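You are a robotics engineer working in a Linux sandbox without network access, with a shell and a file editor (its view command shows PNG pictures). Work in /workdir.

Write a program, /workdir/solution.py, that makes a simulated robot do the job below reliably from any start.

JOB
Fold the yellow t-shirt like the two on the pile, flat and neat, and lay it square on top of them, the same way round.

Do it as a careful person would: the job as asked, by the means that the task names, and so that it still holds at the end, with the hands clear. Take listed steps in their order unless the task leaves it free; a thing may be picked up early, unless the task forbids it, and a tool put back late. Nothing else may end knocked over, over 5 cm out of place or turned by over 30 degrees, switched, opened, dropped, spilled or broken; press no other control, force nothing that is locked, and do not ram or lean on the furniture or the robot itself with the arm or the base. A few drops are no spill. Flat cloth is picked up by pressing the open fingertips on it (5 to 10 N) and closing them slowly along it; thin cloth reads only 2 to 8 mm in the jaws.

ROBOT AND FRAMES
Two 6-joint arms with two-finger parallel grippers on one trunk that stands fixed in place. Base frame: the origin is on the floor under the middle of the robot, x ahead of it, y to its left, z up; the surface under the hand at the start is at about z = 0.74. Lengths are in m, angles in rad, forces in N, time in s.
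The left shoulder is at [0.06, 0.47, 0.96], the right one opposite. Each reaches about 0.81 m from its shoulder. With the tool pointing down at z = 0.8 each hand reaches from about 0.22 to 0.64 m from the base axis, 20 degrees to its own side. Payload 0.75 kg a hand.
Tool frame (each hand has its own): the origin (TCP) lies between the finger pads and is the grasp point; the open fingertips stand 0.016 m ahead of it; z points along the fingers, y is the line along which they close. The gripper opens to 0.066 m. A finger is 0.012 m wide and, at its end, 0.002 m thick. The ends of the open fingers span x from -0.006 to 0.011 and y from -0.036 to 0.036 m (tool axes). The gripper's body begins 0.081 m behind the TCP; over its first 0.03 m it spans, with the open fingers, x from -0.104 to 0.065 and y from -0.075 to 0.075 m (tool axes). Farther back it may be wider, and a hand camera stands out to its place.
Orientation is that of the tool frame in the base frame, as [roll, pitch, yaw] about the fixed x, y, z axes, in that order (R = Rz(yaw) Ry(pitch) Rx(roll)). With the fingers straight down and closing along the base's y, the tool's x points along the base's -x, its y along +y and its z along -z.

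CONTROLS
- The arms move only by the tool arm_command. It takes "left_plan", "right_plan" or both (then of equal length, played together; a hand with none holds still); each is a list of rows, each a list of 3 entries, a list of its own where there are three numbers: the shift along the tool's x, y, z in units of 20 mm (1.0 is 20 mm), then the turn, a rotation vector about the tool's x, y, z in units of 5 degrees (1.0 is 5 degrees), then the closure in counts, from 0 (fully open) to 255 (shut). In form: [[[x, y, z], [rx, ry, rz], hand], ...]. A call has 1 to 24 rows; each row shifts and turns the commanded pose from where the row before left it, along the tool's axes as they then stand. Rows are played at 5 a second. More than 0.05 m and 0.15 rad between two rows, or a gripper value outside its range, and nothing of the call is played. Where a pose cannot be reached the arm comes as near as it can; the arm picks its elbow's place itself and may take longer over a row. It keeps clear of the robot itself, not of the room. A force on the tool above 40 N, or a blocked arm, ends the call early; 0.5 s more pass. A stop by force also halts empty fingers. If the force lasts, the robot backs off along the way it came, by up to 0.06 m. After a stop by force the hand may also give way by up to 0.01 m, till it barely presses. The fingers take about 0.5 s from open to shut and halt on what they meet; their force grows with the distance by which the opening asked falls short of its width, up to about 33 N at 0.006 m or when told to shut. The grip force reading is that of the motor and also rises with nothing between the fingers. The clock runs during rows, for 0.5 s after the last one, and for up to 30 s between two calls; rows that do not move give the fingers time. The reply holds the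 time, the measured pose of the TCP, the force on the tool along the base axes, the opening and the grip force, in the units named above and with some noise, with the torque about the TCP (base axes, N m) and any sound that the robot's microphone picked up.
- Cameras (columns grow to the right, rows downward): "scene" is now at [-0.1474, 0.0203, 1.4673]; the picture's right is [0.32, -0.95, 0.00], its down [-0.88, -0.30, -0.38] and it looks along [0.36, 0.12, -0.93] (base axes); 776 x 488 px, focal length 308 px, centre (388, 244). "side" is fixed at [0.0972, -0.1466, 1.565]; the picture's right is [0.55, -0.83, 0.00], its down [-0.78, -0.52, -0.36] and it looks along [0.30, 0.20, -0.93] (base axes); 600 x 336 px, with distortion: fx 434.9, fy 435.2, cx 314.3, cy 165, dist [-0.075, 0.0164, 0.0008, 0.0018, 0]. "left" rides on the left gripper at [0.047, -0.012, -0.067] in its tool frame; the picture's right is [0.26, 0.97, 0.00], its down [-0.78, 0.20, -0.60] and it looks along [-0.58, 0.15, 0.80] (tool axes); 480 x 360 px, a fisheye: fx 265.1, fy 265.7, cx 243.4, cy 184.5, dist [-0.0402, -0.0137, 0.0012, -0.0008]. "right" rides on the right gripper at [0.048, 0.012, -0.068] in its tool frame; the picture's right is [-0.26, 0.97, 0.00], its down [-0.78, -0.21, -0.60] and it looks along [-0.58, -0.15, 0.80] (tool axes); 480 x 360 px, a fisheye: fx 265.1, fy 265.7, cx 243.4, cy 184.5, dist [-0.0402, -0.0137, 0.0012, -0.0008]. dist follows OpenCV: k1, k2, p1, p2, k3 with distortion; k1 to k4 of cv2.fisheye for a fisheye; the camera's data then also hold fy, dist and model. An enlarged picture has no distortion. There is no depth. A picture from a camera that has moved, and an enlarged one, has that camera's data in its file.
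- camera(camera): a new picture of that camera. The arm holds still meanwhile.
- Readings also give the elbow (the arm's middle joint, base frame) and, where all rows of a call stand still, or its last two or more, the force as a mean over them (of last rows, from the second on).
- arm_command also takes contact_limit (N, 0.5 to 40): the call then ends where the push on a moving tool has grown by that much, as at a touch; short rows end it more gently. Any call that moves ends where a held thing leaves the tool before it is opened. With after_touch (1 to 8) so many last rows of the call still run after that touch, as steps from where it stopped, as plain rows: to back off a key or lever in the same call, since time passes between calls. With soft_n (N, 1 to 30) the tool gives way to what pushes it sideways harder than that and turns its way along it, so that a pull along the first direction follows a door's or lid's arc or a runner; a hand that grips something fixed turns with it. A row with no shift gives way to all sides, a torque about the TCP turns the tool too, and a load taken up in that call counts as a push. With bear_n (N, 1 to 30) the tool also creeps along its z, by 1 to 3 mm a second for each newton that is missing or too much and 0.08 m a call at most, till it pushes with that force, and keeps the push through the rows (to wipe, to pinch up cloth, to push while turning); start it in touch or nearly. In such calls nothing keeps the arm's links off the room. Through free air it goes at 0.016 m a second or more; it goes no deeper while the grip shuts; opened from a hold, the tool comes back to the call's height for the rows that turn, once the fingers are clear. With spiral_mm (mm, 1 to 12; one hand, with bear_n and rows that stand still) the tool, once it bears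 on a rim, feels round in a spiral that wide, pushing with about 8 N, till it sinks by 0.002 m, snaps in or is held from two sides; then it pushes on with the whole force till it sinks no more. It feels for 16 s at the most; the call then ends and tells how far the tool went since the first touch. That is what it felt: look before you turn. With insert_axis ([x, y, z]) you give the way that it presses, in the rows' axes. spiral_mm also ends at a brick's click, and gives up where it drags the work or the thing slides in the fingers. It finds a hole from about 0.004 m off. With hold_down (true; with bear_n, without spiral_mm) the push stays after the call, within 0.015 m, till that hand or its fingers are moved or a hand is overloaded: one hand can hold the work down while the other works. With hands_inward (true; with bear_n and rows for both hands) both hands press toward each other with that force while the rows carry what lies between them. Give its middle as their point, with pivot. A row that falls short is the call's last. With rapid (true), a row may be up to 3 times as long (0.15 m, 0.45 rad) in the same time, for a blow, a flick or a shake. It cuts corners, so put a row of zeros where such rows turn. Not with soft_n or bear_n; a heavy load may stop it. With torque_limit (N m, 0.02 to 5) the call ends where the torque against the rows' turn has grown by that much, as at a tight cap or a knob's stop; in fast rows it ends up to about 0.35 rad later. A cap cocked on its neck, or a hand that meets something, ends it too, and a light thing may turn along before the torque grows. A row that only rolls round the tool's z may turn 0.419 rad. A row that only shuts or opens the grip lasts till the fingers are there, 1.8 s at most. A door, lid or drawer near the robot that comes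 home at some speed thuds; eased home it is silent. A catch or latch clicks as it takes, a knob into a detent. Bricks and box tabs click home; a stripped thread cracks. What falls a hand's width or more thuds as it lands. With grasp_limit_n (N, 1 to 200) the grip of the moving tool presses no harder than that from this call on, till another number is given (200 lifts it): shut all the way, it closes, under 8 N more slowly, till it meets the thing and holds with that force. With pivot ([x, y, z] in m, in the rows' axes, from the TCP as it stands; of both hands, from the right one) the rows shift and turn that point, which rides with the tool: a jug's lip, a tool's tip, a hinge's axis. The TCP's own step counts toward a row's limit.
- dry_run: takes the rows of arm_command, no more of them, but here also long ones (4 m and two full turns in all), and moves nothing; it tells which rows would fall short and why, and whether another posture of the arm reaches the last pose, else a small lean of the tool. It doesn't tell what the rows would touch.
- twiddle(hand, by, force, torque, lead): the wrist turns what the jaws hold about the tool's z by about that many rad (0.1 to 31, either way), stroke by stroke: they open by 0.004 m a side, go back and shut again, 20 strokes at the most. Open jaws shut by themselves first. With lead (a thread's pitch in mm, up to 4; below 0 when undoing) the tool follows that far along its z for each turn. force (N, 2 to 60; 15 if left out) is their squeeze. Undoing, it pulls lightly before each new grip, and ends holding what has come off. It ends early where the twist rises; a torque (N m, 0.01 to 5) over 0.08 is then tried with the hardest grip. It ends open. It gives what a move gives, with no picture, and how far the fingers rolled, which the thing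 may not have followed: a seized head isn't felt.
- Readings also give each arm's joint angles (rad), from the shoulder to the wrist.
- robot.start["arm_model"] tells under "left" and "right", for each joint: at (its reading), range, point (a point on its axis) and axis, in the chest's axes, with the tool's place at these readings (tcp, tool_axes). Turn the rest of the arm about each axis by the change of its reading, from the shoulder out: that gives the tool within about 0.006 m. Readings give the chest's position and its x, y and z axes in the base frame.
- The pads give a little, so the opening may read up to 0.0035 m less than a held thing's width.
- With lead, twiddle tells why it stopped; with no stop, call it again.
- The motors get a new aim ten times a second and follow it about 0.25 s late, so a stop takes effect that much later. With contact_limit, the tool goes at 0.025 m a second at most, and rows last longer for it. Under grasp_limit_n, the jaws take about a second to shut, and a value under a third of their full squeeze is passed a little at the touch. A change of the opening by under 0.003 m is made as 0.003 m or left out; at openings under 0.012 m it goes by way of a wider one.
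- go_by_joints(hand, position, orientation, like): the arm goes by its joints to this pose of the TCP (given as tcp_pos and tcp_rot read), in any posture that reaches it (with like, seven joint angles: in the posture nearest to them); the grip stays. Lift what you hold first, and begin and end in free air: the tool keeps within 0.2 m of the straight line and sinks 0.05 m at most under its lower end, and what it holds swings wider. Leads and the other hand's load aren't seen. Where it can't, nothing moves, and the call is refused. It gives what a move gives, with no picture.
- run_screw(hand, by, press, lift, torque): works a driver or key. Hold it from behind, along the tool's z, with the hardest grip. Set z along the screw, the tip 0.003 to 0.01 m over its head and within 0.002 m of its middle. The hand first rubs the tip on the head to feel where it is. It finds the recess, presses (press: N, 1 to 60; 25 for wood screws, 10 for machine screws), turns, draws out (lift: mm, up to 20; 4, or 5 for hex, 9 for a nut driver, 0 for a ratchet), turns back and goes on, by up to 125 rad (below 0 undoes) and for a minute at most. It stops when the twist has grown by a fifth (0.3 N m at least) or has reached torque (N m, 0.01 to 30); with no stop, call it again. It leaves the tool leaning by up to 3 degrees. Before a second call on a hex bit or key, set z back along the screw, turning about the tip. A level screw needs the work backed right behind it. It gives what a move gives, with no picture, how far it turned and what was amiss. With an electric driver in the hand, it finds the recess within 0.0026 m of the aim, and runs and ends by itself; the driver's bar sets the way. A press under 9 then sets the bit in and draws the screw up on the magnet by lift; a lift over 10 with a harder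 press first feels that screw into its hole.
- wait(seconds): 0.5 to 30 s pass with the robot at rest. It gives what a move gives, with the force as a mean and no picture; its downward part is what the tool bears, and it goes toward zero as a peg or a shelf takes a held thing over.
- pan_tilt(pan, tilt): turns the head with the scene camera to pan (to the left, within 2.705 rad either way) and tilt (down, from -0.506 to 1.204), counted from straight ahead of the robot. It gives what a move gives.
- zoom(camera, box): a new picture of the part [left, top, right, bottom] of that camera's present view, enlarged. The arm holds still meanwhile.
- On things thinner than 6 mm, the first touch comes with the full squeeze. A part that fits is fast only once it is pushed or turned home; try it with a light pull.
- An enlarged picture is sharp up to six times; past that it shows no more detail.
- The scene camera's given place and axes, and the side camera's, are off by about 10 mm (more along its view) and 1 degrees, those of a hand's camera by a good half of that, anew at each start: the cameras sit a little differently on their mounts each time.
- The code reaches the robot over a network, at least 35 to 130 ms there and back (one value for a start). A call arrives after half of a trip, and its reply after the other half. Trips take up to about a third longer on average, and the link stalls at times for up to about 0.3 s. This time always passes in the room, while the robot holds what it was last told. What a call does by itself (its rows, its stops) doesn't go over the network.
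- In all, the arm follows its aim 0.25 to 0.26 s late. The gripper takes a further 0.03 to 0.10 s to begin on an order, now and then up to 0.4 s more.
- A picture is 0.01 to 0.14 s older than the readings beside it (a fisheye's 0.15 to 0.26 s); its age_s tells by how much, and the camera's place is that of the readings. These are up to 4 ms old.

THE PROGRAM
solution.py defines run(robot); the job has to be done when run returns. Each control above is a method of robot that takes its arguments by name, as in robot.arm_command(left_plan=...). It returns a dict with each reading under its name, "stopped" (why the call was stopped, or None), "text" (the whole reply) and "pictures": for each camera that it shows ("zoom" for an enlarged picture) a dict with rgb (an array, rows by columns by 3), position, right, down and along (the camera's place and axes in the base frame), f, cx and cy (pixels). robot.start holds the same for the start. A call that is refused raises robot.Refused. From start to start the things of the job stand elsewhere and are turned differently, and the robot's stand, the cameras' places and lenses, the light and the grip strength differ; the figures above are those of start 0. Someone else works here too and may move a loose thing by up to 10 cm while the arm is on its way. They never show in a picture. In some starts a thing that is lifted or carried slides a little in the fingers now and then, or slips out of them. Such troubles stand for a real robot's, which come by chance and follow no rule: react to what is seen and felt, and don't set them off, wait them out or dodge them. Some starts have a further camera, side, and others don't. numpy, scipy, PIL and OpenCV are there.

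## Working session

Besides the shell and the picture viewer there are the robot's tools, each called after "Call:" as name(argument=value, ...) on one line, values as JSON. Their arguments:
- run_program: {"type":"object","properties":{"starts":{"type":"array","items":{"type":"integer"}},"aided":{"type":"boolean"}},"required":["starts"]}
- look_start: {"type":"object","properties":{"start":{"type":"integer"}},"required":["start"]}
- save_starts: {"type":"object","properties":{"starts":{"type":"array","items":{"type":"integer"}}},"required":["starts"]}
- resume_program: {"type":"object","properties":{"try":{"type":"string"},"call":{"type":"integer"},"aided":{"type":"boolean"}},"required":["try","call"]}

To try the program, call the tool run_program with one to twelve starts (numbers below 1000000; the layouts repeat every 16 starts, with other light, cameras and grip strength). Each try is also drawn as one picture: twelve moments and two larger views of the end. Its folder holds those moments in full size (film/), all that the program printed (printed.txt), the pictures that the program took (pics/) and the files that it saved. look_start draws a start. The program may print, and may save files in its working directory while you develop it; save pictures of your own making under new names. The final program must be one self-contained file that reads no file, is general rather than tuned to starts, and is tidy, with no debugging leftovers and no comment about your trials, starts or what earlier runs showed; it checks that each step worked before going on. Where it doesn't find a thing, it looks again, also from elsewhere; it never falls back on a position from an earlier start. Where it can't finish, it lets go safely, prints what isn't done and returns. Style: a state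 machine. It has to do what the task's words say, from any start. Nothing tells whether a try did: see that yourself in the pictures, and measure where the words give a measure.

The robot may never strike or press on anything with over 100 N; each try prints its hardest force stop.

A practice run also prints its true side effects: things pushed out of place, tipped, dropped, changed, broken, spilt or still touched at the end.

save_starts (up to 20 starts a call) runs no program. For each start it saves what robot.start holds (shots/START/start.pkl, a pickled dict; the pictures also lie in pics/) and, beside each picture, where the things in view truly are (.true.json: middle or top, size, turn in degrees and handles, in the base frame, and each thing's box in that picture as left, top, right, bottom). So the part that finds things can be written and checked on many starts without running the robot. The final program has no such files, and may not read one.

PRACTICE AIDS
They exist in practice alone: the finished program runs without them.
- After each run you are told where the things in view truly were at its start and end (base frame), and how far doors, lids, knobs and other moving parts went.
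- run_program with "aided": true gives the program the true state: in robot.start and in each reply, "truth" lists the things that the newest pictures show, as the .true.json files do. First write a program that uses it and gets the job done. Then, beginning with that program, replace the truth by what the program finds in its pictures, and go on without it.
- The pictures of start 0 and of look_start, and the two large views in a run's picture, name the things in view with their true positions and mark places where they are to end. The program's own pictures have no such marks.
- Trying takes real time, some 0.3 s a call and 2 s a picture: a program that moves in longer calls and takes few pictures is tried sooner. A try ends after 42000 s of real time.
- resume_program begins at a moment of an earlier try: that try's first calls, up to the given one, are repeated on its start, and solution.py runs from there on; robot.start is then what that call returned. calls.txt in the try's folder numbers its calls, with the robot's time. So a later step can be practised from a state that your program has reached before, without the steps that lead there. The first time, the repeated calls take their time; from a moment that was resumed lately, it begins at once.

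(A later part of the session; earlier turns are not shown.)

```bash
cd /workdir; cat dev/src/e_plan.py
```

```text
# ---------------------------------------------------------------- planning

# The hands' way as (v, height) when they lay the shirt open: its body goes down away from the robot,
# then they draw back, which turns the collar out from under it.
LAY_OPEN = [(-0.3, 0.31), (-0.23, 0.25), (0.05, 0.125), (0.03, 0.085), (-0.035, 0.02)]
# Their way as (u, height) when they hold a crease: out to the other crease, and back over what is laid.
TUCK = [(0.06, 0.33), (0.055, 0.295), (-0.094, 0.157), (-0.064, 0.117), (0.01, 0.05), (0.038, 0.032), (0.055, 0.02)]
TUCK_TURN = 4                                   # the first waypoint after the other crease has formed
TUCK_EXTRA = np.array([0.01, -0.002])           # how much more cloth lies between the creases at the collar and the hem
RETUCK_EXTRA = np.array([0.004, -0.006])        # the same where the shirt has been unfolded from a strip
# Their way as (u, height) when they hold a strip's edge and lay its other side open.
UNFOLD = [(-0.2, 0.34), (-0.22, 0.3), (0.04, 0.045)]
# Their way as (v, height) over the pile's middle when they hold the strip by its fold.
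STACK = [(-0.117, 0.223), (-0.117, 0.188), (-0.115, 0.163), (-0.091, 0.14), (0.035, 0.05), (0.06, 0.028)]
STACK_TOUCH = 2                                 # the first waypoint at which the shirt touches the pile
RIDGE = 0.065                                   # the v of the ridge that these grips leave
CREASE_SPAN, CREASE_MIDDLE = 0.325, 0.208       # distance and middle (v) of the two grips on a crease
CREASE_SLACK, FOLD_SLACK = 0.5, 0.3
PILE_ROOM = 0.04                                # that a grip needs beside the pile

# The fingers come down width apart along across, with their middle lead beyond the point meet on
# which they shut. The hand may turn by slack from that; roll lowers the finger on the across side.
# Where they then hold less than least, they try again one step farther into the cloth.
Grip = namedtuple("Grip", "meet across width lead slack roll step least pitch", defaults=(ANY_CLOTH, 0.3))
Posture = namedtuple("Posture", "cost place rot")


def edge_grip(edge, out, depth):
    """One finger stays on the cloth while the other sweeps the edge up against it."""
    width = depth + 0.018
    return Grip(edge - out * depth, out, width, width / 2, 0.9, 0.1, -0.005 * out)


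def end_grip(end, out, depth):
    """The fingers come down on both sides of something that sticks out, leaning away from the folds behind it."""
    return Grip(end - out * depth, left_of(out), 0.03 + depth, 0.006, 0.9, 0.0, -0.007 * out, pitch=0.55)


def crease_grip(middle, across, inward, slack):
    """Both fingers come down on the cloth and gather a ridge of its front and back."""
    return Grip(middle, across, 0.042, 0.006, slack, 0.0, 0.002 * inward, TWO_LAYERS)


def loose_grip(middle, along, inward):
    """Both fingers come down on the cloth and gather it, whichever way suits the hand."""
    return Grip(middle, along, 0.042, 0.0, 1.3, 0.0, 0.003 * inward, TWO_LAYERS)


def fold_grip(middle, along, inward):
    """Both fingers come down on the strip and gather a ridge across it, with the side that is tucked under."""
    return Grip(middle, along, 0.058, 0.006, FOLD_SLACK, 0.0, 0.004 * inward, FOUR_LAYERS)


def postures_for(hand, grip, pile):
    """The postures in which a hand can make a grip, best first."""
    turn, flip, pitch = (a.ravel() for a in np.meshgrid(
        np.linspace(-grip.slack, grip.slack, 9), [-1, 1], np.arange(0.1, STEEPEST_PITCH + 0.01, 0.1)))
    across = angle_of(grip.across) + turn
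    yaw = across + flip * np.pi / 2
    rot = Rotation.from_euler("ZYX", np.column_stack([yaw, np.pi - pitch, -flip * grip.roll]))
    place = grip.meet + grip.lead * heading(across).T
    tip = np.column_stack([place, np.full(len(place), TABLE_Z + grip.width / 2 * np.sin(grip.roll))])
    margin = np.minimum(reach_margin(hand, tip, rot), reach_margin(hand, at(grip.meet, 0.0), rot))
    fingers = [[0, side * grip.width / 2, z] for side in SIDES for z in (0, -0.02)]
    hull = tip[:, None] + np.vstack([HAND_HULL, fingers]) @ rot.as_matrix().transpose(0, 2, 1)
    in_pile = np.minimum(depth_in(pile.corners(0.018), hull), TABLE_Z + PILE_HEIGHT + 0.012 - hull[..., 2])
    away = np.abs(wrap(yaw - azimuth(hand, grip.meet)))
    cost = (turn / grip.slack) ** 2 + 2 * (pitch - grip.pitch) ** 2 + 0.3 * away + 40 * np.maximum(0.02 - margin, 0)
    cost += 150 * np.maximum(in_pile.max(1), 0)
    clear = (in_pile.max(1) < 0.004) & (depth_in(pile.corners(), grip.meet) < -PILE_ROOM) & (depth_in_deck(hull) < 0)
    clear &= hull[:, :len(HAND_HULL), 2].min(1) > TABLE_Z + 0.008
    usable = np.flatnonzero((margin > 0.002) & clear & (away < 1.6))
    return [Posture(cost[i], place[i], rot[int(i)]) for i in usable[np.argsort(cost[usable])]]


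def cost_of(postures):
    return sum(posture.cost for posture in postures)


def choose_postures(grips, pile):
    """The best postures for a grip by each hand that keep the arms apart; none where there are none."""
    options = [postures_for(hand, grip, pile) for hand, grip in grips.items()]
    for room, choice in itertools.product((0.064, 0.055), sorted(itertools.product(*options), key=cost_of)):
        poses = {hand: (at(posture.place, 0.0), posture.rot) for hand, posture in zip(grips, choice)}
        if len(poses) == 1 or hands_gap(*poses.values()) > 0.012 and forearms_gap(poses) > room:
            return dict(zip(grips, choice))
    return {}


def sliding_shift(choices, outline, table, pile):
    """How to slide a shirt so that the hands can make one of these choices of grips; None where that does not help."""
    options = []
    for way, turn, grips in itertools.product((0.05, 0.08, 0.11, 0.15), np.radians(np.arange(0, 360, 30)), choices):
        shift = way * heading(turn)
        astray = max(-depth_in(table, outline + shift).min(), depth_in(pile.corners(0.02), outline + shift).max(), 0)
        tried = [[postures_for(hand, grip._replace(meet=grip.meet + share * shift), pile)[:1]
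                  for hand, grip in grips.items()] for share in (0.6, 1.0)]
        if astray < 0.06 and all(tried[0] + tried[1]):
            options.append((cost_of(best for best, in tried[0]) + 5 * way + 40 * astray, shift, grips))
    for _, shift, grips in sorted(options, key=lambda option: option[0])[:12]:
        if choose_postures({hand: grip._replace(meet=grip.meet + shift) for hand, grip in grips.items()}, pile):
            return shift
    return None


def sides_for(along):
    """For each hand, the side of a frame with this direction that lies toward it."""
    return dict(zip(HANDS, SIDES if along[0] > 0 else SIDES[::-1]))


class Spots:
    """Ways in which a frame could lie on the table, to be rated together."""

    def __init__(self, table, pile, origins, turns):
        self.table, self.pile, self.origin = table, pile, np.atleast_2d(origins)
        self.v = heading(np.atleast_1d(turns)).T
        self.sides = sides_for(self.v.mean(0))
        self.pile_shift = np.zeros(2)
        self.cost = 0.06 * np.abs(wrap(np.atleast_1d(turns), np.pi))

    @classmethod
    def everywhere(cls, table, pile, direction):
        turns = direction + np.radians(np.arange(-50, 51, 5))
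        x, y, turn = (a.ravel() for a in np.meshgrid(np.arange(0.2, 0.75, 0.01), np.arange(-0.3, 0.4, 0.01), turns))
        return cls(table, pile, np.column_stack([x, y]), turn)

    def world(self, u, v):
        return self.origin + u * self.v[:, ::-1] * [-1, 1] + v * self.v

    def want(self, margin, enough, weight=1.0):
        """A margin costs a little under enough, and much under zero."""
        self.cost += weight * (np.maximum(enough - margin, 0) + 10 * np.maximum(-margin, 0))

    def on_table(self, u, v, inside=0.0, weight=1.0):
        self.want(depth_in(self.table, self.world(u, v)) - inside, 0.02, weight)

    def off_pile(self, points):
        corners = self.pile.corners(0.015)
        corners = cv2.convexHull(np.float32(np.vstack([corners, corners + self.pile_shift])))[:, 0]
        self.want(-np.max([depth_in(corners, self.world(u, v)) for u, v in points], 0), 0.02, 2.0)

    def before_deck(self, u, v, room):
        self.want(self.world(u, v)[:, 0] - DECK_X - room, 0.02)

    def in_reach(self, hands, points, weight=1.0):
        """One of the hands is to reach all the points, each given as (u, v, height)."""
        margins = [[best_margin(hand, self.world(u, v), height) for u, v, height in points] for hand in hands]
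        self.want(np.min(margins, 1).max(0) - 0.005, 0.04, weight)

    def pinch_margin(self, hand, u, v, turns, slack):
        """The reach to spare for a pinch in which the fingers point within slack of one of these turns from v."""
        way = self.world(u, v) - SHOULDER[hand][:2]
        margins = []
        for turn, pitch in itertools.product(turns, (0.5, STEEPEST_PITCH)):
            yaw = angle_of(self.v.T) + turn
            yaw += np.clip(wrap(angle_of(way.T) - yaw), -slack, slack)
            wrist = way + WRIST[2] * np.sin(pitch) * heading(yaw).T
            height = TABLE_Z - WRIST[2] * np.cos(pitch) - SHOULDER[hand][2]
            margins.append(wrist_range(height) - np.linalg.norm(wrist, axis=1))
        return np.max(margins, 0) - 0.005

    def best(self):
        index = self.cost.argmin()
        return Frame(self.origin[index], self.v[index])


def laying_margin(frame):
    """The reach that the hands have to spare when they lay the shirt on a pile with this frame."""
    return min(best_margin(hand, frame.world([side * 0.06, v]), PILE_HEIGHT + height) - 0.004
               for hand, side in sides_for(frame.v).items() for v, height in STACK)


def fetching_shift(table, pile):
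    """The shortest slide, about along its cross axis, that brings the pile well within the reach of both hands."""
    if laying_margin(pile.frame) > 0.004:
        return np.zeros(2)
    slides = sorted(itertools.product(np.arange(-0.3, 0.3, 0.005), (0.0, -0.25, 0.25)),
                    key=lambda slide: abs(slide[0]) + 0.1 * abs(slide[1]))
    for enough, (way, slant) in itertools.product((0.03, 0.01, 0.0, -0.01, -0.02), slides):
        shift = way * heading(angle_of(pile.frame.u) + slant)
        on_table = depth_in(table, pile.corners() + shift).min() > -0.02
        if on_table and laying_margin(Frame(pile.frame.origin + shift, pile.frame.v)) > enough:
            return shift
    raise GiveUp("the pile cannot be slid to where both hands reach it, so the shirt is not on it")


def strip_spot(table, pile, side, collar_hand, hem_hand):
    """Where the shirt is to lie with its sides tucked under, its collar away from the robot."""
    spots = Spots.everywhere(table, pile, np.pi)
    spots.pile_shift = fetching_shift(table, pile)
    for edge in SIDES:
        spots.on_table(edge * (CREASE + 0.02), 0.0, 0.005)
        spots.on_table(edge * CREASE, LENGTH, -0.01)
        spots.off_pile([(edge * (CREASE + 0.04), v) for v in np.linspace(0.0, LENGTH, 8)])
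        spots.before_deck(edge * CREASE, LENGTH, 0.065)
    for hand, end in ((collar_hand, -1), (hem_hand, 1)):
        v = CREASE_MIDDLE + end * (CREASE_SPAN / 2 + 0.015)
        spots.in_reach([hand], [(side * u, v, height) for u, height in TUCK])
    for hand, edge in spots.sides.items():
        spots.want(spots.pinch_margin(hand, edge * 0.06, HALF_LENGTH, [-edge * np.pi / 2], FOLD_SLACK), 0.03)
        spots.off_pile([(edge * (CREASE + 0.06), HALF_LENGTH)])
    return spots.best(), spots.cost.min()


def has_room(table, pile):
    """Whether the hands reach enough of the table beside the pile to fold the shirt there."""
    return any(strip_spot(table, pile, side, *hands)[1] < 0.5 for side in SIDES for hands in (HANDS, HANDS[::-1]))


def unfolding_spot(table, pile, side, collar_hand, hem_hand):
    """Where a strip is to lie when it is laid down from one edge, so that its other side lies open."""
    spots = Spots.everywhere(table, pile, np.pi)
    for u, v in ((CREASE, 0.0), (CREASE, LENGTH - 0.02), (-HALF_WIDTH, 0.04), (-HALF_WIDTH, LENGTH - 0.02)):
        spots.on_table(side * u, v)
    spots.off_pile([(-side * SLEEVE_END[0], SLEEVE_END[1])]
                   + [(side * u, v) for u in (CREASE + 0.03, -HALF_WIDTH) for v in np.linspace(0.0, LENGTH, 8)])
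    spots.before_deck(-side * CREASE, LENGTH, 0.115)
    for hand, end in ((collar_hand, -1), (hem_hand, 1)):
        v = CREASE_MIDDLE + end * CREASE_SPAN / 2
        spots.in_reach([hand], [(side * u, v, height) for u, height in UNFOLD], 0.5)
        spots.want(spots.pinch_margin(hand, -side * CREASE, v, [np.pi], CREASE_SLACK) - 0.01, 0.05, 0.7)
    return spots.best(), spots.cost.min()


def hem_spot(table, pile):
    """Where the shirt is to lie, its collar away from the robot, when it is laid down from its hem."""
    spots = Spots.everywhere(table, pile, np.pi)
    for hand, side in spots.sides.items():
        spots.on_table(side * SHOULDER_END[0], SHOULDER_END[1], 0.01)
        spots.on_table(side * HALF_WIDTH, LENGTH, 0.015)
        spots.off_pile([(side * SLEEVE_END[0], SLEEVE_END[1])]
                       + [(side * u, v) for u in (0.05, HALF_WIDTH) for v in np.linspace(0.05, LENGTH, 7)])
        spots.before_deck(side * CREASE, 0.0, 0.06)
        spots.before_deck(side * HALF_WIDTH, LENGTH, 0.07)
        spots.in_reach([hand], [(side * HEM_GRIP, 0.0, 0.39), (side * HEM_GRIP, LENGTH - 0.025, 0.015)])
    return spots.best()


def opening_spot(table, pile, span):
    """Where two hands, span apart, are to end when they lay the shirt away from the robot.

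    From there they are to reach one of its creases, the hand on the pile's side at the hem.
    """
    spots = Spots.everywhere(table, pile, 0.0)
    pile_side = np.sign(pile.frame.origin[1])
    spots.cost += np.abs(spots.origin - [0.53, -0.1 * pile_side]) @ [0.3, 0.1]
    for hand, side in spots.sides.items():
        spots.on_table(side * span / 2, 0.0, -0.015)
        spots.on_table(side * HALF_WIDTH, -0.24, 0.0, 0.3)
        spots.off_pile([(side * (span / 2 + 0.035), v) for v in (-0.05, 0.0)]
                       + [(side * u, v) for u in (0.05, HALF_WIDTH) for v in np.linspace(-0.26, 0.03, 6)])
        spots.before_deck(side * HALF_WIDTH, -0.29, 0.02)
        spots.in_reach([hand], [(side * span / 2, 0.0, 0.02), (side * span / 2, -0.31, 0.3)])
    margins = [[spots.pinch_margin(hand, crease * CREASE, -0.17 if side == pile_side else 0.07, [0.0], CREASE_SLACK)
                for hand, side in spots.sides.items()] for crease in SIDES]
    spots.want(np.min(margins, 1).max(0) - 0.01, 0.05, 0.7)
    return spots.best()
```

```bash
cd /workdir; sed -n 1,360p dev/src/f_machine.py
```

```text
# ---------------------------------------------------------------- the job

PARKED = {"left": Waypoint(at([0.24, 0.5], 0.27), tool_rotation(-0.7, 0.3)),
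          "right": Waypoint(at([0.24, -0.5], 0.27), tool_rotation(0.7, 0.3))}
HEAD_POSES = ((0.0, 0.85), (0.0, 1.0), (-0.25, 0.9), (0.25, 0.9))
PRESS_FORCE = 12.0                              # how hard a pinching hand presses
PRESS_DEPTHS = (0.006, 0.011)                   # and how far under the table it may aim for that
RETRY_ROLLS = (0.0, 0.06, -0.06, 0.11)          # a pinch misses where the hand leans and one finger stays in the air
SLEEVE_SPAN = 0.39
DEEP_PLEAT = 0.095                              # so much shorter, a laid shirt may hide a pleat under its shoulders
STRIP_WIDTHS = (0.142, 0.171)                   # between which a good strip's width lies
RETUCKED_WIDER = 0.005                          # so much wider may a strip be that has been tucked again
# How far the hands pitch inward for a strip's width: that keeps its tucked sides from swinging out.
TOE_IN = ((0.147, 0.17), (0.15, 0.6))
SIZE_TOLERANCE, STICKING_TOLERANCE = 0.025, 0.015
MOST_FAILURES, MOST_OPENINGS, MOST_TUCKS, MOST_PUSHES = 8, 10, 3, 3


def letting_go(tip, way, sweep=0.025, opening=0.022):
    """Waypoints that open the fingers a little, stroke the pinched edge flat along way, and rise."""
    return [Waypoint(tip + np.r_[way * sweep * share, rise], None, opening)
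            for share, rise in ((0.15, 0.0), (0.45, 0.0), (0.8, 0.0), (1.0, 0.01), (1.0, 0.04), (1.0, 0.08))]


class Folder:
    """The state machine: each state is a method that returns the next one."""

    def __init__(self, robot):
        self.robot = robot
        self.arms = Arms(robot)
        self.head_poses, self.choices = itertools.cycle(HEAD_POSES), itertools.cycle((max, min))
        self.overview = self.correction = self.table = None
        self.pile = self.shift = self.home = None   # the pile, how it is to be slid, and where it stood before
        self.shirt = self.frame = self.collar = self.open_sides = self.ends = self.width = None
        self.spot = self.span = self.side = self.rots = None    # how the hands lay what they hold
        self.lookout = self.assess              # the state that looks again after a failure
        self.wanted = ()                        # the choices of grips that were out of reach
        self.failures = self.openings = self.tucks = self.pushes = 0
        self.seemed_moved = self.was_drawn_out = self.tried_hem = self.held_pleat = False
        self.may_retuck = self.is_stacked = False
        self.undone = "the shirt is not folded"

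    # ------------------------------------------------------------ looking

    def zoom(self, corners):
        """An enlarged picture that holds these points."""
        view = View(self.overview, self.correction)
        pixels = view.pixel(corners)
        limit = np.array(view.rgb.shape[1::-1]) - 1
        box = np.r_[np.clip(pixels.min(0), 0, limit - 20), np.clip(pixels.max(0), 20, limit)]
        picture = self.robot.zoom(camera="scene", box=[int(edge) for edge in box])["pictures"]["zoom"]
        return View(picture, self.correction)

    def zoom_on(self, centre, half, height=0.0):
        return self.zoom([at(centre + half * np.array([i, j]), height) for i in (-1, 1) for j in (-1, 1)])

    def zoom_on_table(self):
        return self.zoom([at([x, y], 0.0) for x, y in ((0.35, 0.66), (0.35, -0.66), (0.12, 0.0), (1.0, 0.0))])

    def park(self, hands=HANDS, opening=0.032):
        tips = {hand: self.arms.aim[hand].tip for hand in hands}
        for hand in filter(self.arms.is_twisted, hands):
            self.lift(max(tips[hand][2] - TABLE_Z, 0.17), [hand])
            self.arms.go_by_joints(hand, PARKED[hand])
            tips[hand] = PARKED[hand].tip
        self.arms.move({hand: [Waypoint(at(tip, max(tip[2] - TABLE_Z, 0.1))), PARKED[hand]._replace(opening=opening)]
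                        for hand, tip in tips.items()})

    def pile_in(self, wide):
        rough = find_pile(wide, [0.5, 0.0], 0.65, 0.003)
        return rough and find_pile(self.zoom_on(rough.frame.origin, 0.16, 0.03), rough.frame.origin, 0.17, 0.00125)

    def see_pile(self, wide):
        """Finds the pile anew, unless the shirt hides a part of it where it was last seen."""
        pile = self.pile_in(wide)
        if self.pile and depth_in(self.pile.corners(), self.shirt.outline).max() > 0:
            pile = pile if pile and (self.pile.size - pile.size).max() < 0.01 else self.pile
        if not pile:
            raise NotFound("the pile is not in view")
        self.pile, self.shift = pile, fetching_shift(self.table, pile)

    def look(self, height=0.004):
        """Takes the hands out of the way and finds the shirt anew."""
        self.park()
        wide = self.zoom_on_table()
        outline = Shirt(Plan(wide, [0.5, 0.0], 0.65, 0.004, height)).outline
        centre, half = (outline.min(0) + outline.max(0)) / 2, np.ptp(outline, axis=0).max() / 2 + 0.05
        self.shirt = Shirt(Plan(self.zoom_on(centre, half - 0.02, height), centre, half, 0.00125, height))
        show(self)  #D
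        return wide

    def see_packet(self):
        """The folded shirt as it lies on the pile."""
        self.look(PILE_HEIGHT + PACKET_HEIGHT / 2)
        return Box(true_outline(self.shirt.plan, self.shirt.outline, PACKET_HEIGHT), self.pile.frame.v)

    def sight_fingertips(self, wide, clearance, x, half):
        """Shows both shut hands to the camera against bare table, near x and half to each side."""
        middles = np.array([[x + dx, y] for dx in np.arange(0, 0.11, 0.02) for y in (0.03, 0.07, -0.02, -0.07, -0.12)])
        tips = np.array([[at(middle + [0, side * half], 0.12) for side in SIDES] for middle in middles])
        bare = np.minimum(clearance(wide.place(wide.pixel(tips), 0.0)).min(1), 0.06)
        reach = np.min([best_margin(hand, tips[:, i, :2], 0.0) for i, hand in enumerate(HANDS)], 0)
        tips = tips[(bare + np.minimum(reach - 0.02, 0) * 10).argmax()]
        self.arms.move({hand: [Waypoint(tip, tool_rotation(-side * 1.25, 0.6), 0.0)]
                        for hand, side, tip in zip(HANDS, SIDES, tips)})
        view = self.zoom_on(tips.mean(0)[:2], half + 0.1, 0.12)
        pixels = {hand: find_fingertip(view, self.arms.measured(hand)) for hand in HANDS}
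        return [(hand, self.arms.measured(hand).tip, view.picture, pixel)
                for hand, pixel in pixels.items() if pixel is not None]

    # ------------------------------------------------------------ handling

    def for_both(self, grips):
        """Two grips, each given to the hand that is better placed for it."""
        choices = [dict(zip(HANDS, order)) for order in (grips, grips[::-1])]
        choices = [c for c in choices if (c["left"].meet - c["right"].meet)[1] > -0.03]
        rated = [(choose_postures(choice, self.pile), choice) for choice in choices]
        rated = [(cost_of(postures.values()), choice) for postures, choice in rated if postures]
        if not rated:
            raise OutOfReach(*choices)
        return min(rated, key=lambda item: item[0])[1]

    def pinch(self, grips):
        """Pinches up the cloth, after a last look that it still lies there."""
        chosen = choose_postures(grips, self.pile)
        if not chosen:
            raise OutOfReach(grips)
        log("   pinch", *[f"{h} meet {grips[h].meet} place {p.place} cost {p.cost:.2f} fingers {p.rot.apply(UP)} y {p.rot.apply([0, 1, 0])}" for h, p in chosen.items()])  #D
        self.arms.move({hand: [Waypoint(at(place, 0.09), rot, grips[hand].width), Waypoint(at(place, 0.045), rot)]
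                        for hand, (_, place, rot) in chosen.items()})
        centre, half = self.shirt.plan.centre, self.shirt.plan.count * self.shirt.plan.cell
        self.seemed_moved = not self.seemed_moved and self.shirt.has_moved(
            Plan(self.zoom_on(centre, half), centre, half, 0.002, 0.004))
        if self.seemed_moved:
            raise StepFailed("the shirt seems to have been moved")
        drift = {hand: 0.7 * self.arms.lag(hand)[:2] for hand in grips}
        strokes = dict.fromkeys(grips)
        for retry, roll in enumerate(RETRY_ROLLS):
            shifts = {hand: retry * grips[hand].step - drift[hand] for hand in strokes
                      if not self.arms.holds(hand, grips[hand].least)}
            if not shifts:
                break
            if retry:
                log("   RETRY", list(shifts))  #D
                rots = {hand: Rotation.from_rotvec(np.r_[left_of(grips[hand].across), 0.0] * roll) * chosen[hand].rot
                        for hand in shifts}
                self.press({hand: strokes[hand][::-1] for hand in shifts}, 0.016)
                self.arms.move({hand: [Waypoint(None, rot, grips[hand].width)] for hand, rot in rots.items()})
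            self.touch_down({hand: at(chosen[hand].place + shift, grips[hand].width / 2 * np.sin(grips[hand].roll))
                             for hand, shift in shifts.items()})
            log("   roll", *[f"{h} {np.degrees(self.arms.measured(h).rot.apply([0, 1, 0])[2] * np.sign(self.arms.measured(h).rot.apply([0, 1, 0])[:2] @ grips[h].across)):.1f} T{self.arms.reading[h + '_ft_torque']}" for h in shifts])  #D
            strokes = {hand: self.shutting(hand, grips[hand].meet + shift, grips[hand].roll)
                       for hand, shift in shifts.items()}
            self.press(strokes, 0.03)
        self.check_hold(grips)

    def touch_down(self, tips):
        """Lowers open fingers in small steps until each hand bears on the table."""
        arms = self.arms
        for rises in ((0.02, 0.012, 0.007), (0.002,), (-0.002,), (-0.007,), (-0.012,), (-0.017,)):
            with contextlib.suppress(StepFailed):
                arms.move({hand: [Waypoint(tip + rise * UP) for rise in rises] for hand, tip in tips.items()})
            tips = {hand: tip for hand, tip in tips.items()
                    if rises[-1] > 0 and arms.lag(hand)[2] < 0.009 and arms.bearing(hand) < 9
                    or arms.height(hand) > 0.01 and arms.bearing(hand) < 3.5}

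    def pressing_level(self, hand):
        """The height to aim for so that a hand that has touched down presses; the less low, the stiffer the arm."""
        lag, bearing = self.arms.lag(hand)[2], self.arms.bearing(hand)
        depth = np.clip(PRESS_FORCE * max(lag, 0.003) / max(bearing, 1), *PRESS_DEPTHS)
        log(f"   depth {hand} {depth:.4f}")  #D
        return self.arms.height(hand) - max(depth, lag + 0.001 * (6 - max(bearing, 0)))

    def shutting(self, hand, meet, roll):
        """Waypoints that press the fingertips down and shut them toward meet."""
        start, _, opening = self.arms.aim[hand]
        level, sinking = self.pressing_level(hand), opening / 2 * np.sin(roll) - 0.003
        return [Waypoint(at(meet * share + start[:2] * (1 - share), level - sinking * share),
                         opening=opening * (1 - share))
                for share in (0.0, 0.0, 0.0, 0.2, 0.4, 0.6, 0.8, 1.0)]

    def press(self, strokes, height):
        """Plays strokes along the table and rises; where the force gets too high, the rest is played more lightly."""
        for relief in (0.0, 0.003, 0.006):
            with contextlib.suppress(StepFailed):
                return self.arms.move({hand: [point._replace(tip=point.tip + relief * UP) for point in stroke]
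                                       + [Waypoint(at(stroke[-1].tip, height))] for hand, stroke in strokes.items()})
            done = min(np.argmin([abs(point.opening - self.arms.measured(hand).opening) for point in stroke])
                       for hand, stroke in strokes.items())
            strokes = {hand: stroke[done:] for hand, stroke in strokes.items()}
        raise StepFailed("the fingers could not be pressed on the cloth")

    def check_hold(self, hands=HANDS):
        for hand in hands:
            if not self.arms.holds(hand):
                raise StepFailed(f"the {hand} hand holds no cloth")

    def lift(self, height, hands=HANDS):
        self.arms.move({hand: [Waypoint(at(self.arms.aim[hand].tip, height))] for hand in hands})

    def let_go(self, ways, **how):
        self.arms.move({hand: letting_go(self.arms.aim[hand].tip, way, **how) for hand, way in ways.items()})

    def carry(self, path, hands=HANDS):
        """The hands, their span apart across the spot's axis, go through (v, height) along it."""
        spot, routes = self.spot, {}
        for (hand, side), own in zip(sides_for(spot.v).items(), SIDES):
            rot = tool_rotation(angle_of(-side * spot.u) + own * 0.17, 0.35)
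            routes[hand] = [Waypoint(at(spot.world([side * self.span / 2, v]), height), rot) for v, height in path]
        self.arms.move({hand: routes[hand] for hand in hands})

    def along_crease(self, path, speed=0.24):
        """The hands at the crease's ends go through (u, height), each given for both or for each of them."""
        routes = {}
        for i, (hand, end) in enumerate(zip(self.rots, (-1, 1))):
            v = CREASE_MIDDLE + end * self.span / 2
            own = [[np.broadcast_to(value, 2)[i] for value in point] for point in path]
            routes[hand] = [Waypoint(at(self.spot.world([self.side * u, v]), height), self.rots[hand])
                            for u, height in own]
        self.arms.move(routes, speed)
        self.check_hold()

    def let_go_crease(self):
        outward = 1.5 * self.side * self.spot.u
        self.let_go({hand: unit(outward + end * self.spot.v) for hand, end in zip(self.rots, (-1, 1))})

    def hold_fold(self, frame, path, speed=0.24, slope=0.0):
        """The hands at the fold go through (v, height) in a frame; slope is how much too high the left one runs."""
        turn = Rotation.from_rotvec(UP * wrap(angle_of(frame.v) - angle_of(self.frame.v)))
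        routes = {}
        for (hand, side), own in zip(sides_for(frame.v).items(), SIDES):
            tips = [at(frame.world([side * self.span / 2, v]), height - own * slope / 2) for v, height in path]
            routes[hand] = [Waypoint(tip, swung(hand, tip, turn * self.rots[hand])) for tip in tips]
        self.arms.move(routes, speed)

    def push_pile(self, goal):
        """Slides the pile sideways to a goal frame with the open fingertips of the nearer hand, low on its side."""
        frame = self.pile.frame
        across, along = frame.local(goal.origin)
        side, hand = np.sign(across), nearer_hand(frame.origin)
        contact = -np.array([side, np.clip(along / abs(across), -0.3, 0.3)]) * (self.pile.size[0] / 2 + 0.004)

        def beside(frame, gap, height):
            return at(frame.world(contact - [side * gap, 0.0]), height)

        ahead = azimuth(hand, beside(frame, 0.0, 0.0))
        halfway = tool_rotation(ahead + wrap(angle_of(side * frame.u) - ahead) / 2, 0.5)
        first, last = (tool_rotation(angle_of(side * each.u), 0.5) for each in (frame, goal))
        self.pushes += 1
        self.arms.move({hand: [Waypoint(beside(frame, 0.05, 0.2), halfway, 0.06),
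                               Waypoint(beside(frame, 0.05, 0.11), first), Waypoint(beside(frame, 0.05, 0.02))]})
        pushed = Waypoint(beside(goal, 0.0, 0.007), last)
        self.arms.move({hand: [Waypoint(beside(frame, 0.04, 0.007)), pushed, pushed]}, 0.08)
        self.arms.move({hand: [Waypoint(beside(goal, 0.04, 0.025)), Waypoint(beside(goal, 0.05, 0.11)),
                               Waypoint(beside(goal, 0.05, 0.2), halfway)]})
        self.pile.frame = goal

    # ------------------------------------------------------------ states: opening the shirt

    def survey(self):
        """Finds the table, then sets the camera right by where it sees the fingertips."""
        pan, tilt = next(self.head_poses)
        self.robot.pan_tilt(pan=pan, tilt=tilt)
        self.park(opening=0.0)
        self.overview = self.robot.camera(camera="scene")["pictures"]["scene"]
        self.correction = np.zeros(6)
        wide = self.zoom_on_table()
        plan = Plan(wide, [0.5, 0.0], 0.65, 0.004, 0.0)
        pile = find_pile(wide, [0.5, 0.0], 0.65, 0.003)
        if not pile:
            raise NotFound("the pile is not in view")
        table = find_table(plan, pile.frame.origin)
        room = plan.cell * ndimage.distance_transform_edt(plan.fill(table) & (yellow_mask(plan) + blue_mask(plan) == 0))
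        sightings = []
        for x, half in ((0.52, 0.11), (0.36, 0.13), (0.45, 0.09), (0.3, 0.1)):
            sightings += self.sight_fingertips(wide, lambda xy: plan.read(room, xy), x, half)
            solution = solve_camera(sightings)
            if solution:
                self.correction, offsets = solution
                self.arms.shift_readings(offsets)
                corners = wide.pixel([at(corner, 0.0) for corner in table])
                self.table = View(wide.picture, self.correction).place(corners, 0.0)
                return self.lookout
        raise NotFound("the fingertips were not seen clearly")

    def assess(self):
        """Sees whether the shirt lies open and face up, with its hem and collar free."""
        self.lookout = self.assess
        self.see_pile(self.look())
        hem = self.shirt.match(HEM_PATTERN)
        log(f"   hem {hem.score:.2f} area {self.shirt.area:.3f} print", self.shirt.shows_print, "frame", hem.frame.origin, hem.frame.v)  #D
        self.frame = hem.frame if hem.score > 0.7 and self.shirt.area > 0.048 else None
        if self.frame:
            collar = self.shirt.collar(hem.frame)
            log(f"   collar {collar.score:.4f} at", hem.frame.local(collar.frame.origin), collar.frame.v)  #D
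            self.collar, self.open_sides = collar.frame, SIDES
            if self.held_pleat and hem.frame.local(collar.frame.origin)[1] > DEEP_PLEAT:
                self.held_pleat = False
                return self.hang_by_hem
            if collar.score > 0.005 and self.shirt.shows_print and self.shirt.area > 0.06:
                return self.hang_by_crease
        return self.choose_opening

    def choose_opening(self):
        """Chooses where to take a shirt that does not lie open; where both lie free, by hem and sleeves in turn."""
        self.openings += 1
        if not has_room(self.table, self.pile):
            raise GiveUp("the hands reach too little of the table to fold the shirt beside the pile")
        if self.openings > MOST_OPENINGS:
            raise GiveUp("the shirt could not be spread flat, so it is not folded")
        self.ends = self.shirt.sleeve_ends(self.frame)
        self.tried_hem = bool(self.frame) and not (self.ends and self.tried_hem)
        if self.tried_hem:
            return self.hang_by_hem
        if not self.ends and self.was_drawn_out:
            self.ends = self.shirt.neighbouring_corners(next(self.choices))
        elif not self.ends:
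            self.ends = self.shirt.limb_ends()
        self.was_drawn_out = False
        return self.hang_by_ends if self.ends else self.open_heap

    def open_heap(self):
        """Takes the shirt by its two far ends; of the nearer one, which is seen better, it takes less."""
        grips = [end_grip(end, out, depth) for (end, out), depth in zip(self.shirt.far_ends(), (0.01, 0.015))]
        self.pinch(self.for_both(grips))
        return self.spread

    def hang_by_ends(self):
        """Takes the shirt by the ends of its sleeves, or by two other corners that lie free."""
        self.pinch(self.for_both([edge_grip(end, self.shirt.way_out(end), 0.022) for end in self.ends]))
        return self.spread

    def spread(self):
        """Draws the hands apart in the air; where the shirt is taut too soon, slack lets it fall open."""
        self.spot = opening_spot(self.table, self.pile, SLEEVE_SPAN)
        log("   spot", self.spot.origin, self.spot.v)  #D
        self.span = np.clip(self.arms.span(), 0.24, SLEEVE_SPAN)
        self.lift(0.13)
        for _ in range(3):
            self.carry([(-0.25, 0.3), (-0.25, 0.34)])
            while self.span < SLEEVE_SPAN and self.arms.span() > self.span - 0.02:
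                self.span = min(self.span + (0.03 if self.arms.span() > self.span - 0.01 else 0.015), SLEEVE_SPAN)
                self.carry([(-0.25, 0.34)])
            keep(self.zoom_on(self.spot.world([0, -0.25]), 0.25, 0.25).rgb, "hang"); log("   span", self.arms.span(), self.span)  #D
            self.check_hold()
            if self.arms.span() > SLEEVE_SPAN - 0.025:
                return self.lay_open
            self.span = 0.24
            self.carry([(-0.25, 0.4), (-0.2, 0.33), (-0.25, 0.4)])
        return self.recover

    def lay_open(self):
        """Lays the hanging shirt on its back, its collar away from the robot."""
        self.carry(LAY_OPEN)
        self.let_go({"left": self.spot.u, "right": -self.spot.u})
        self.was_drawn_out = True
        return self.assess

    def hang_by_hem(self):
        """Hangs the shirt from the corners of its hem, so that its top unfolds, and lays it down again."""
```

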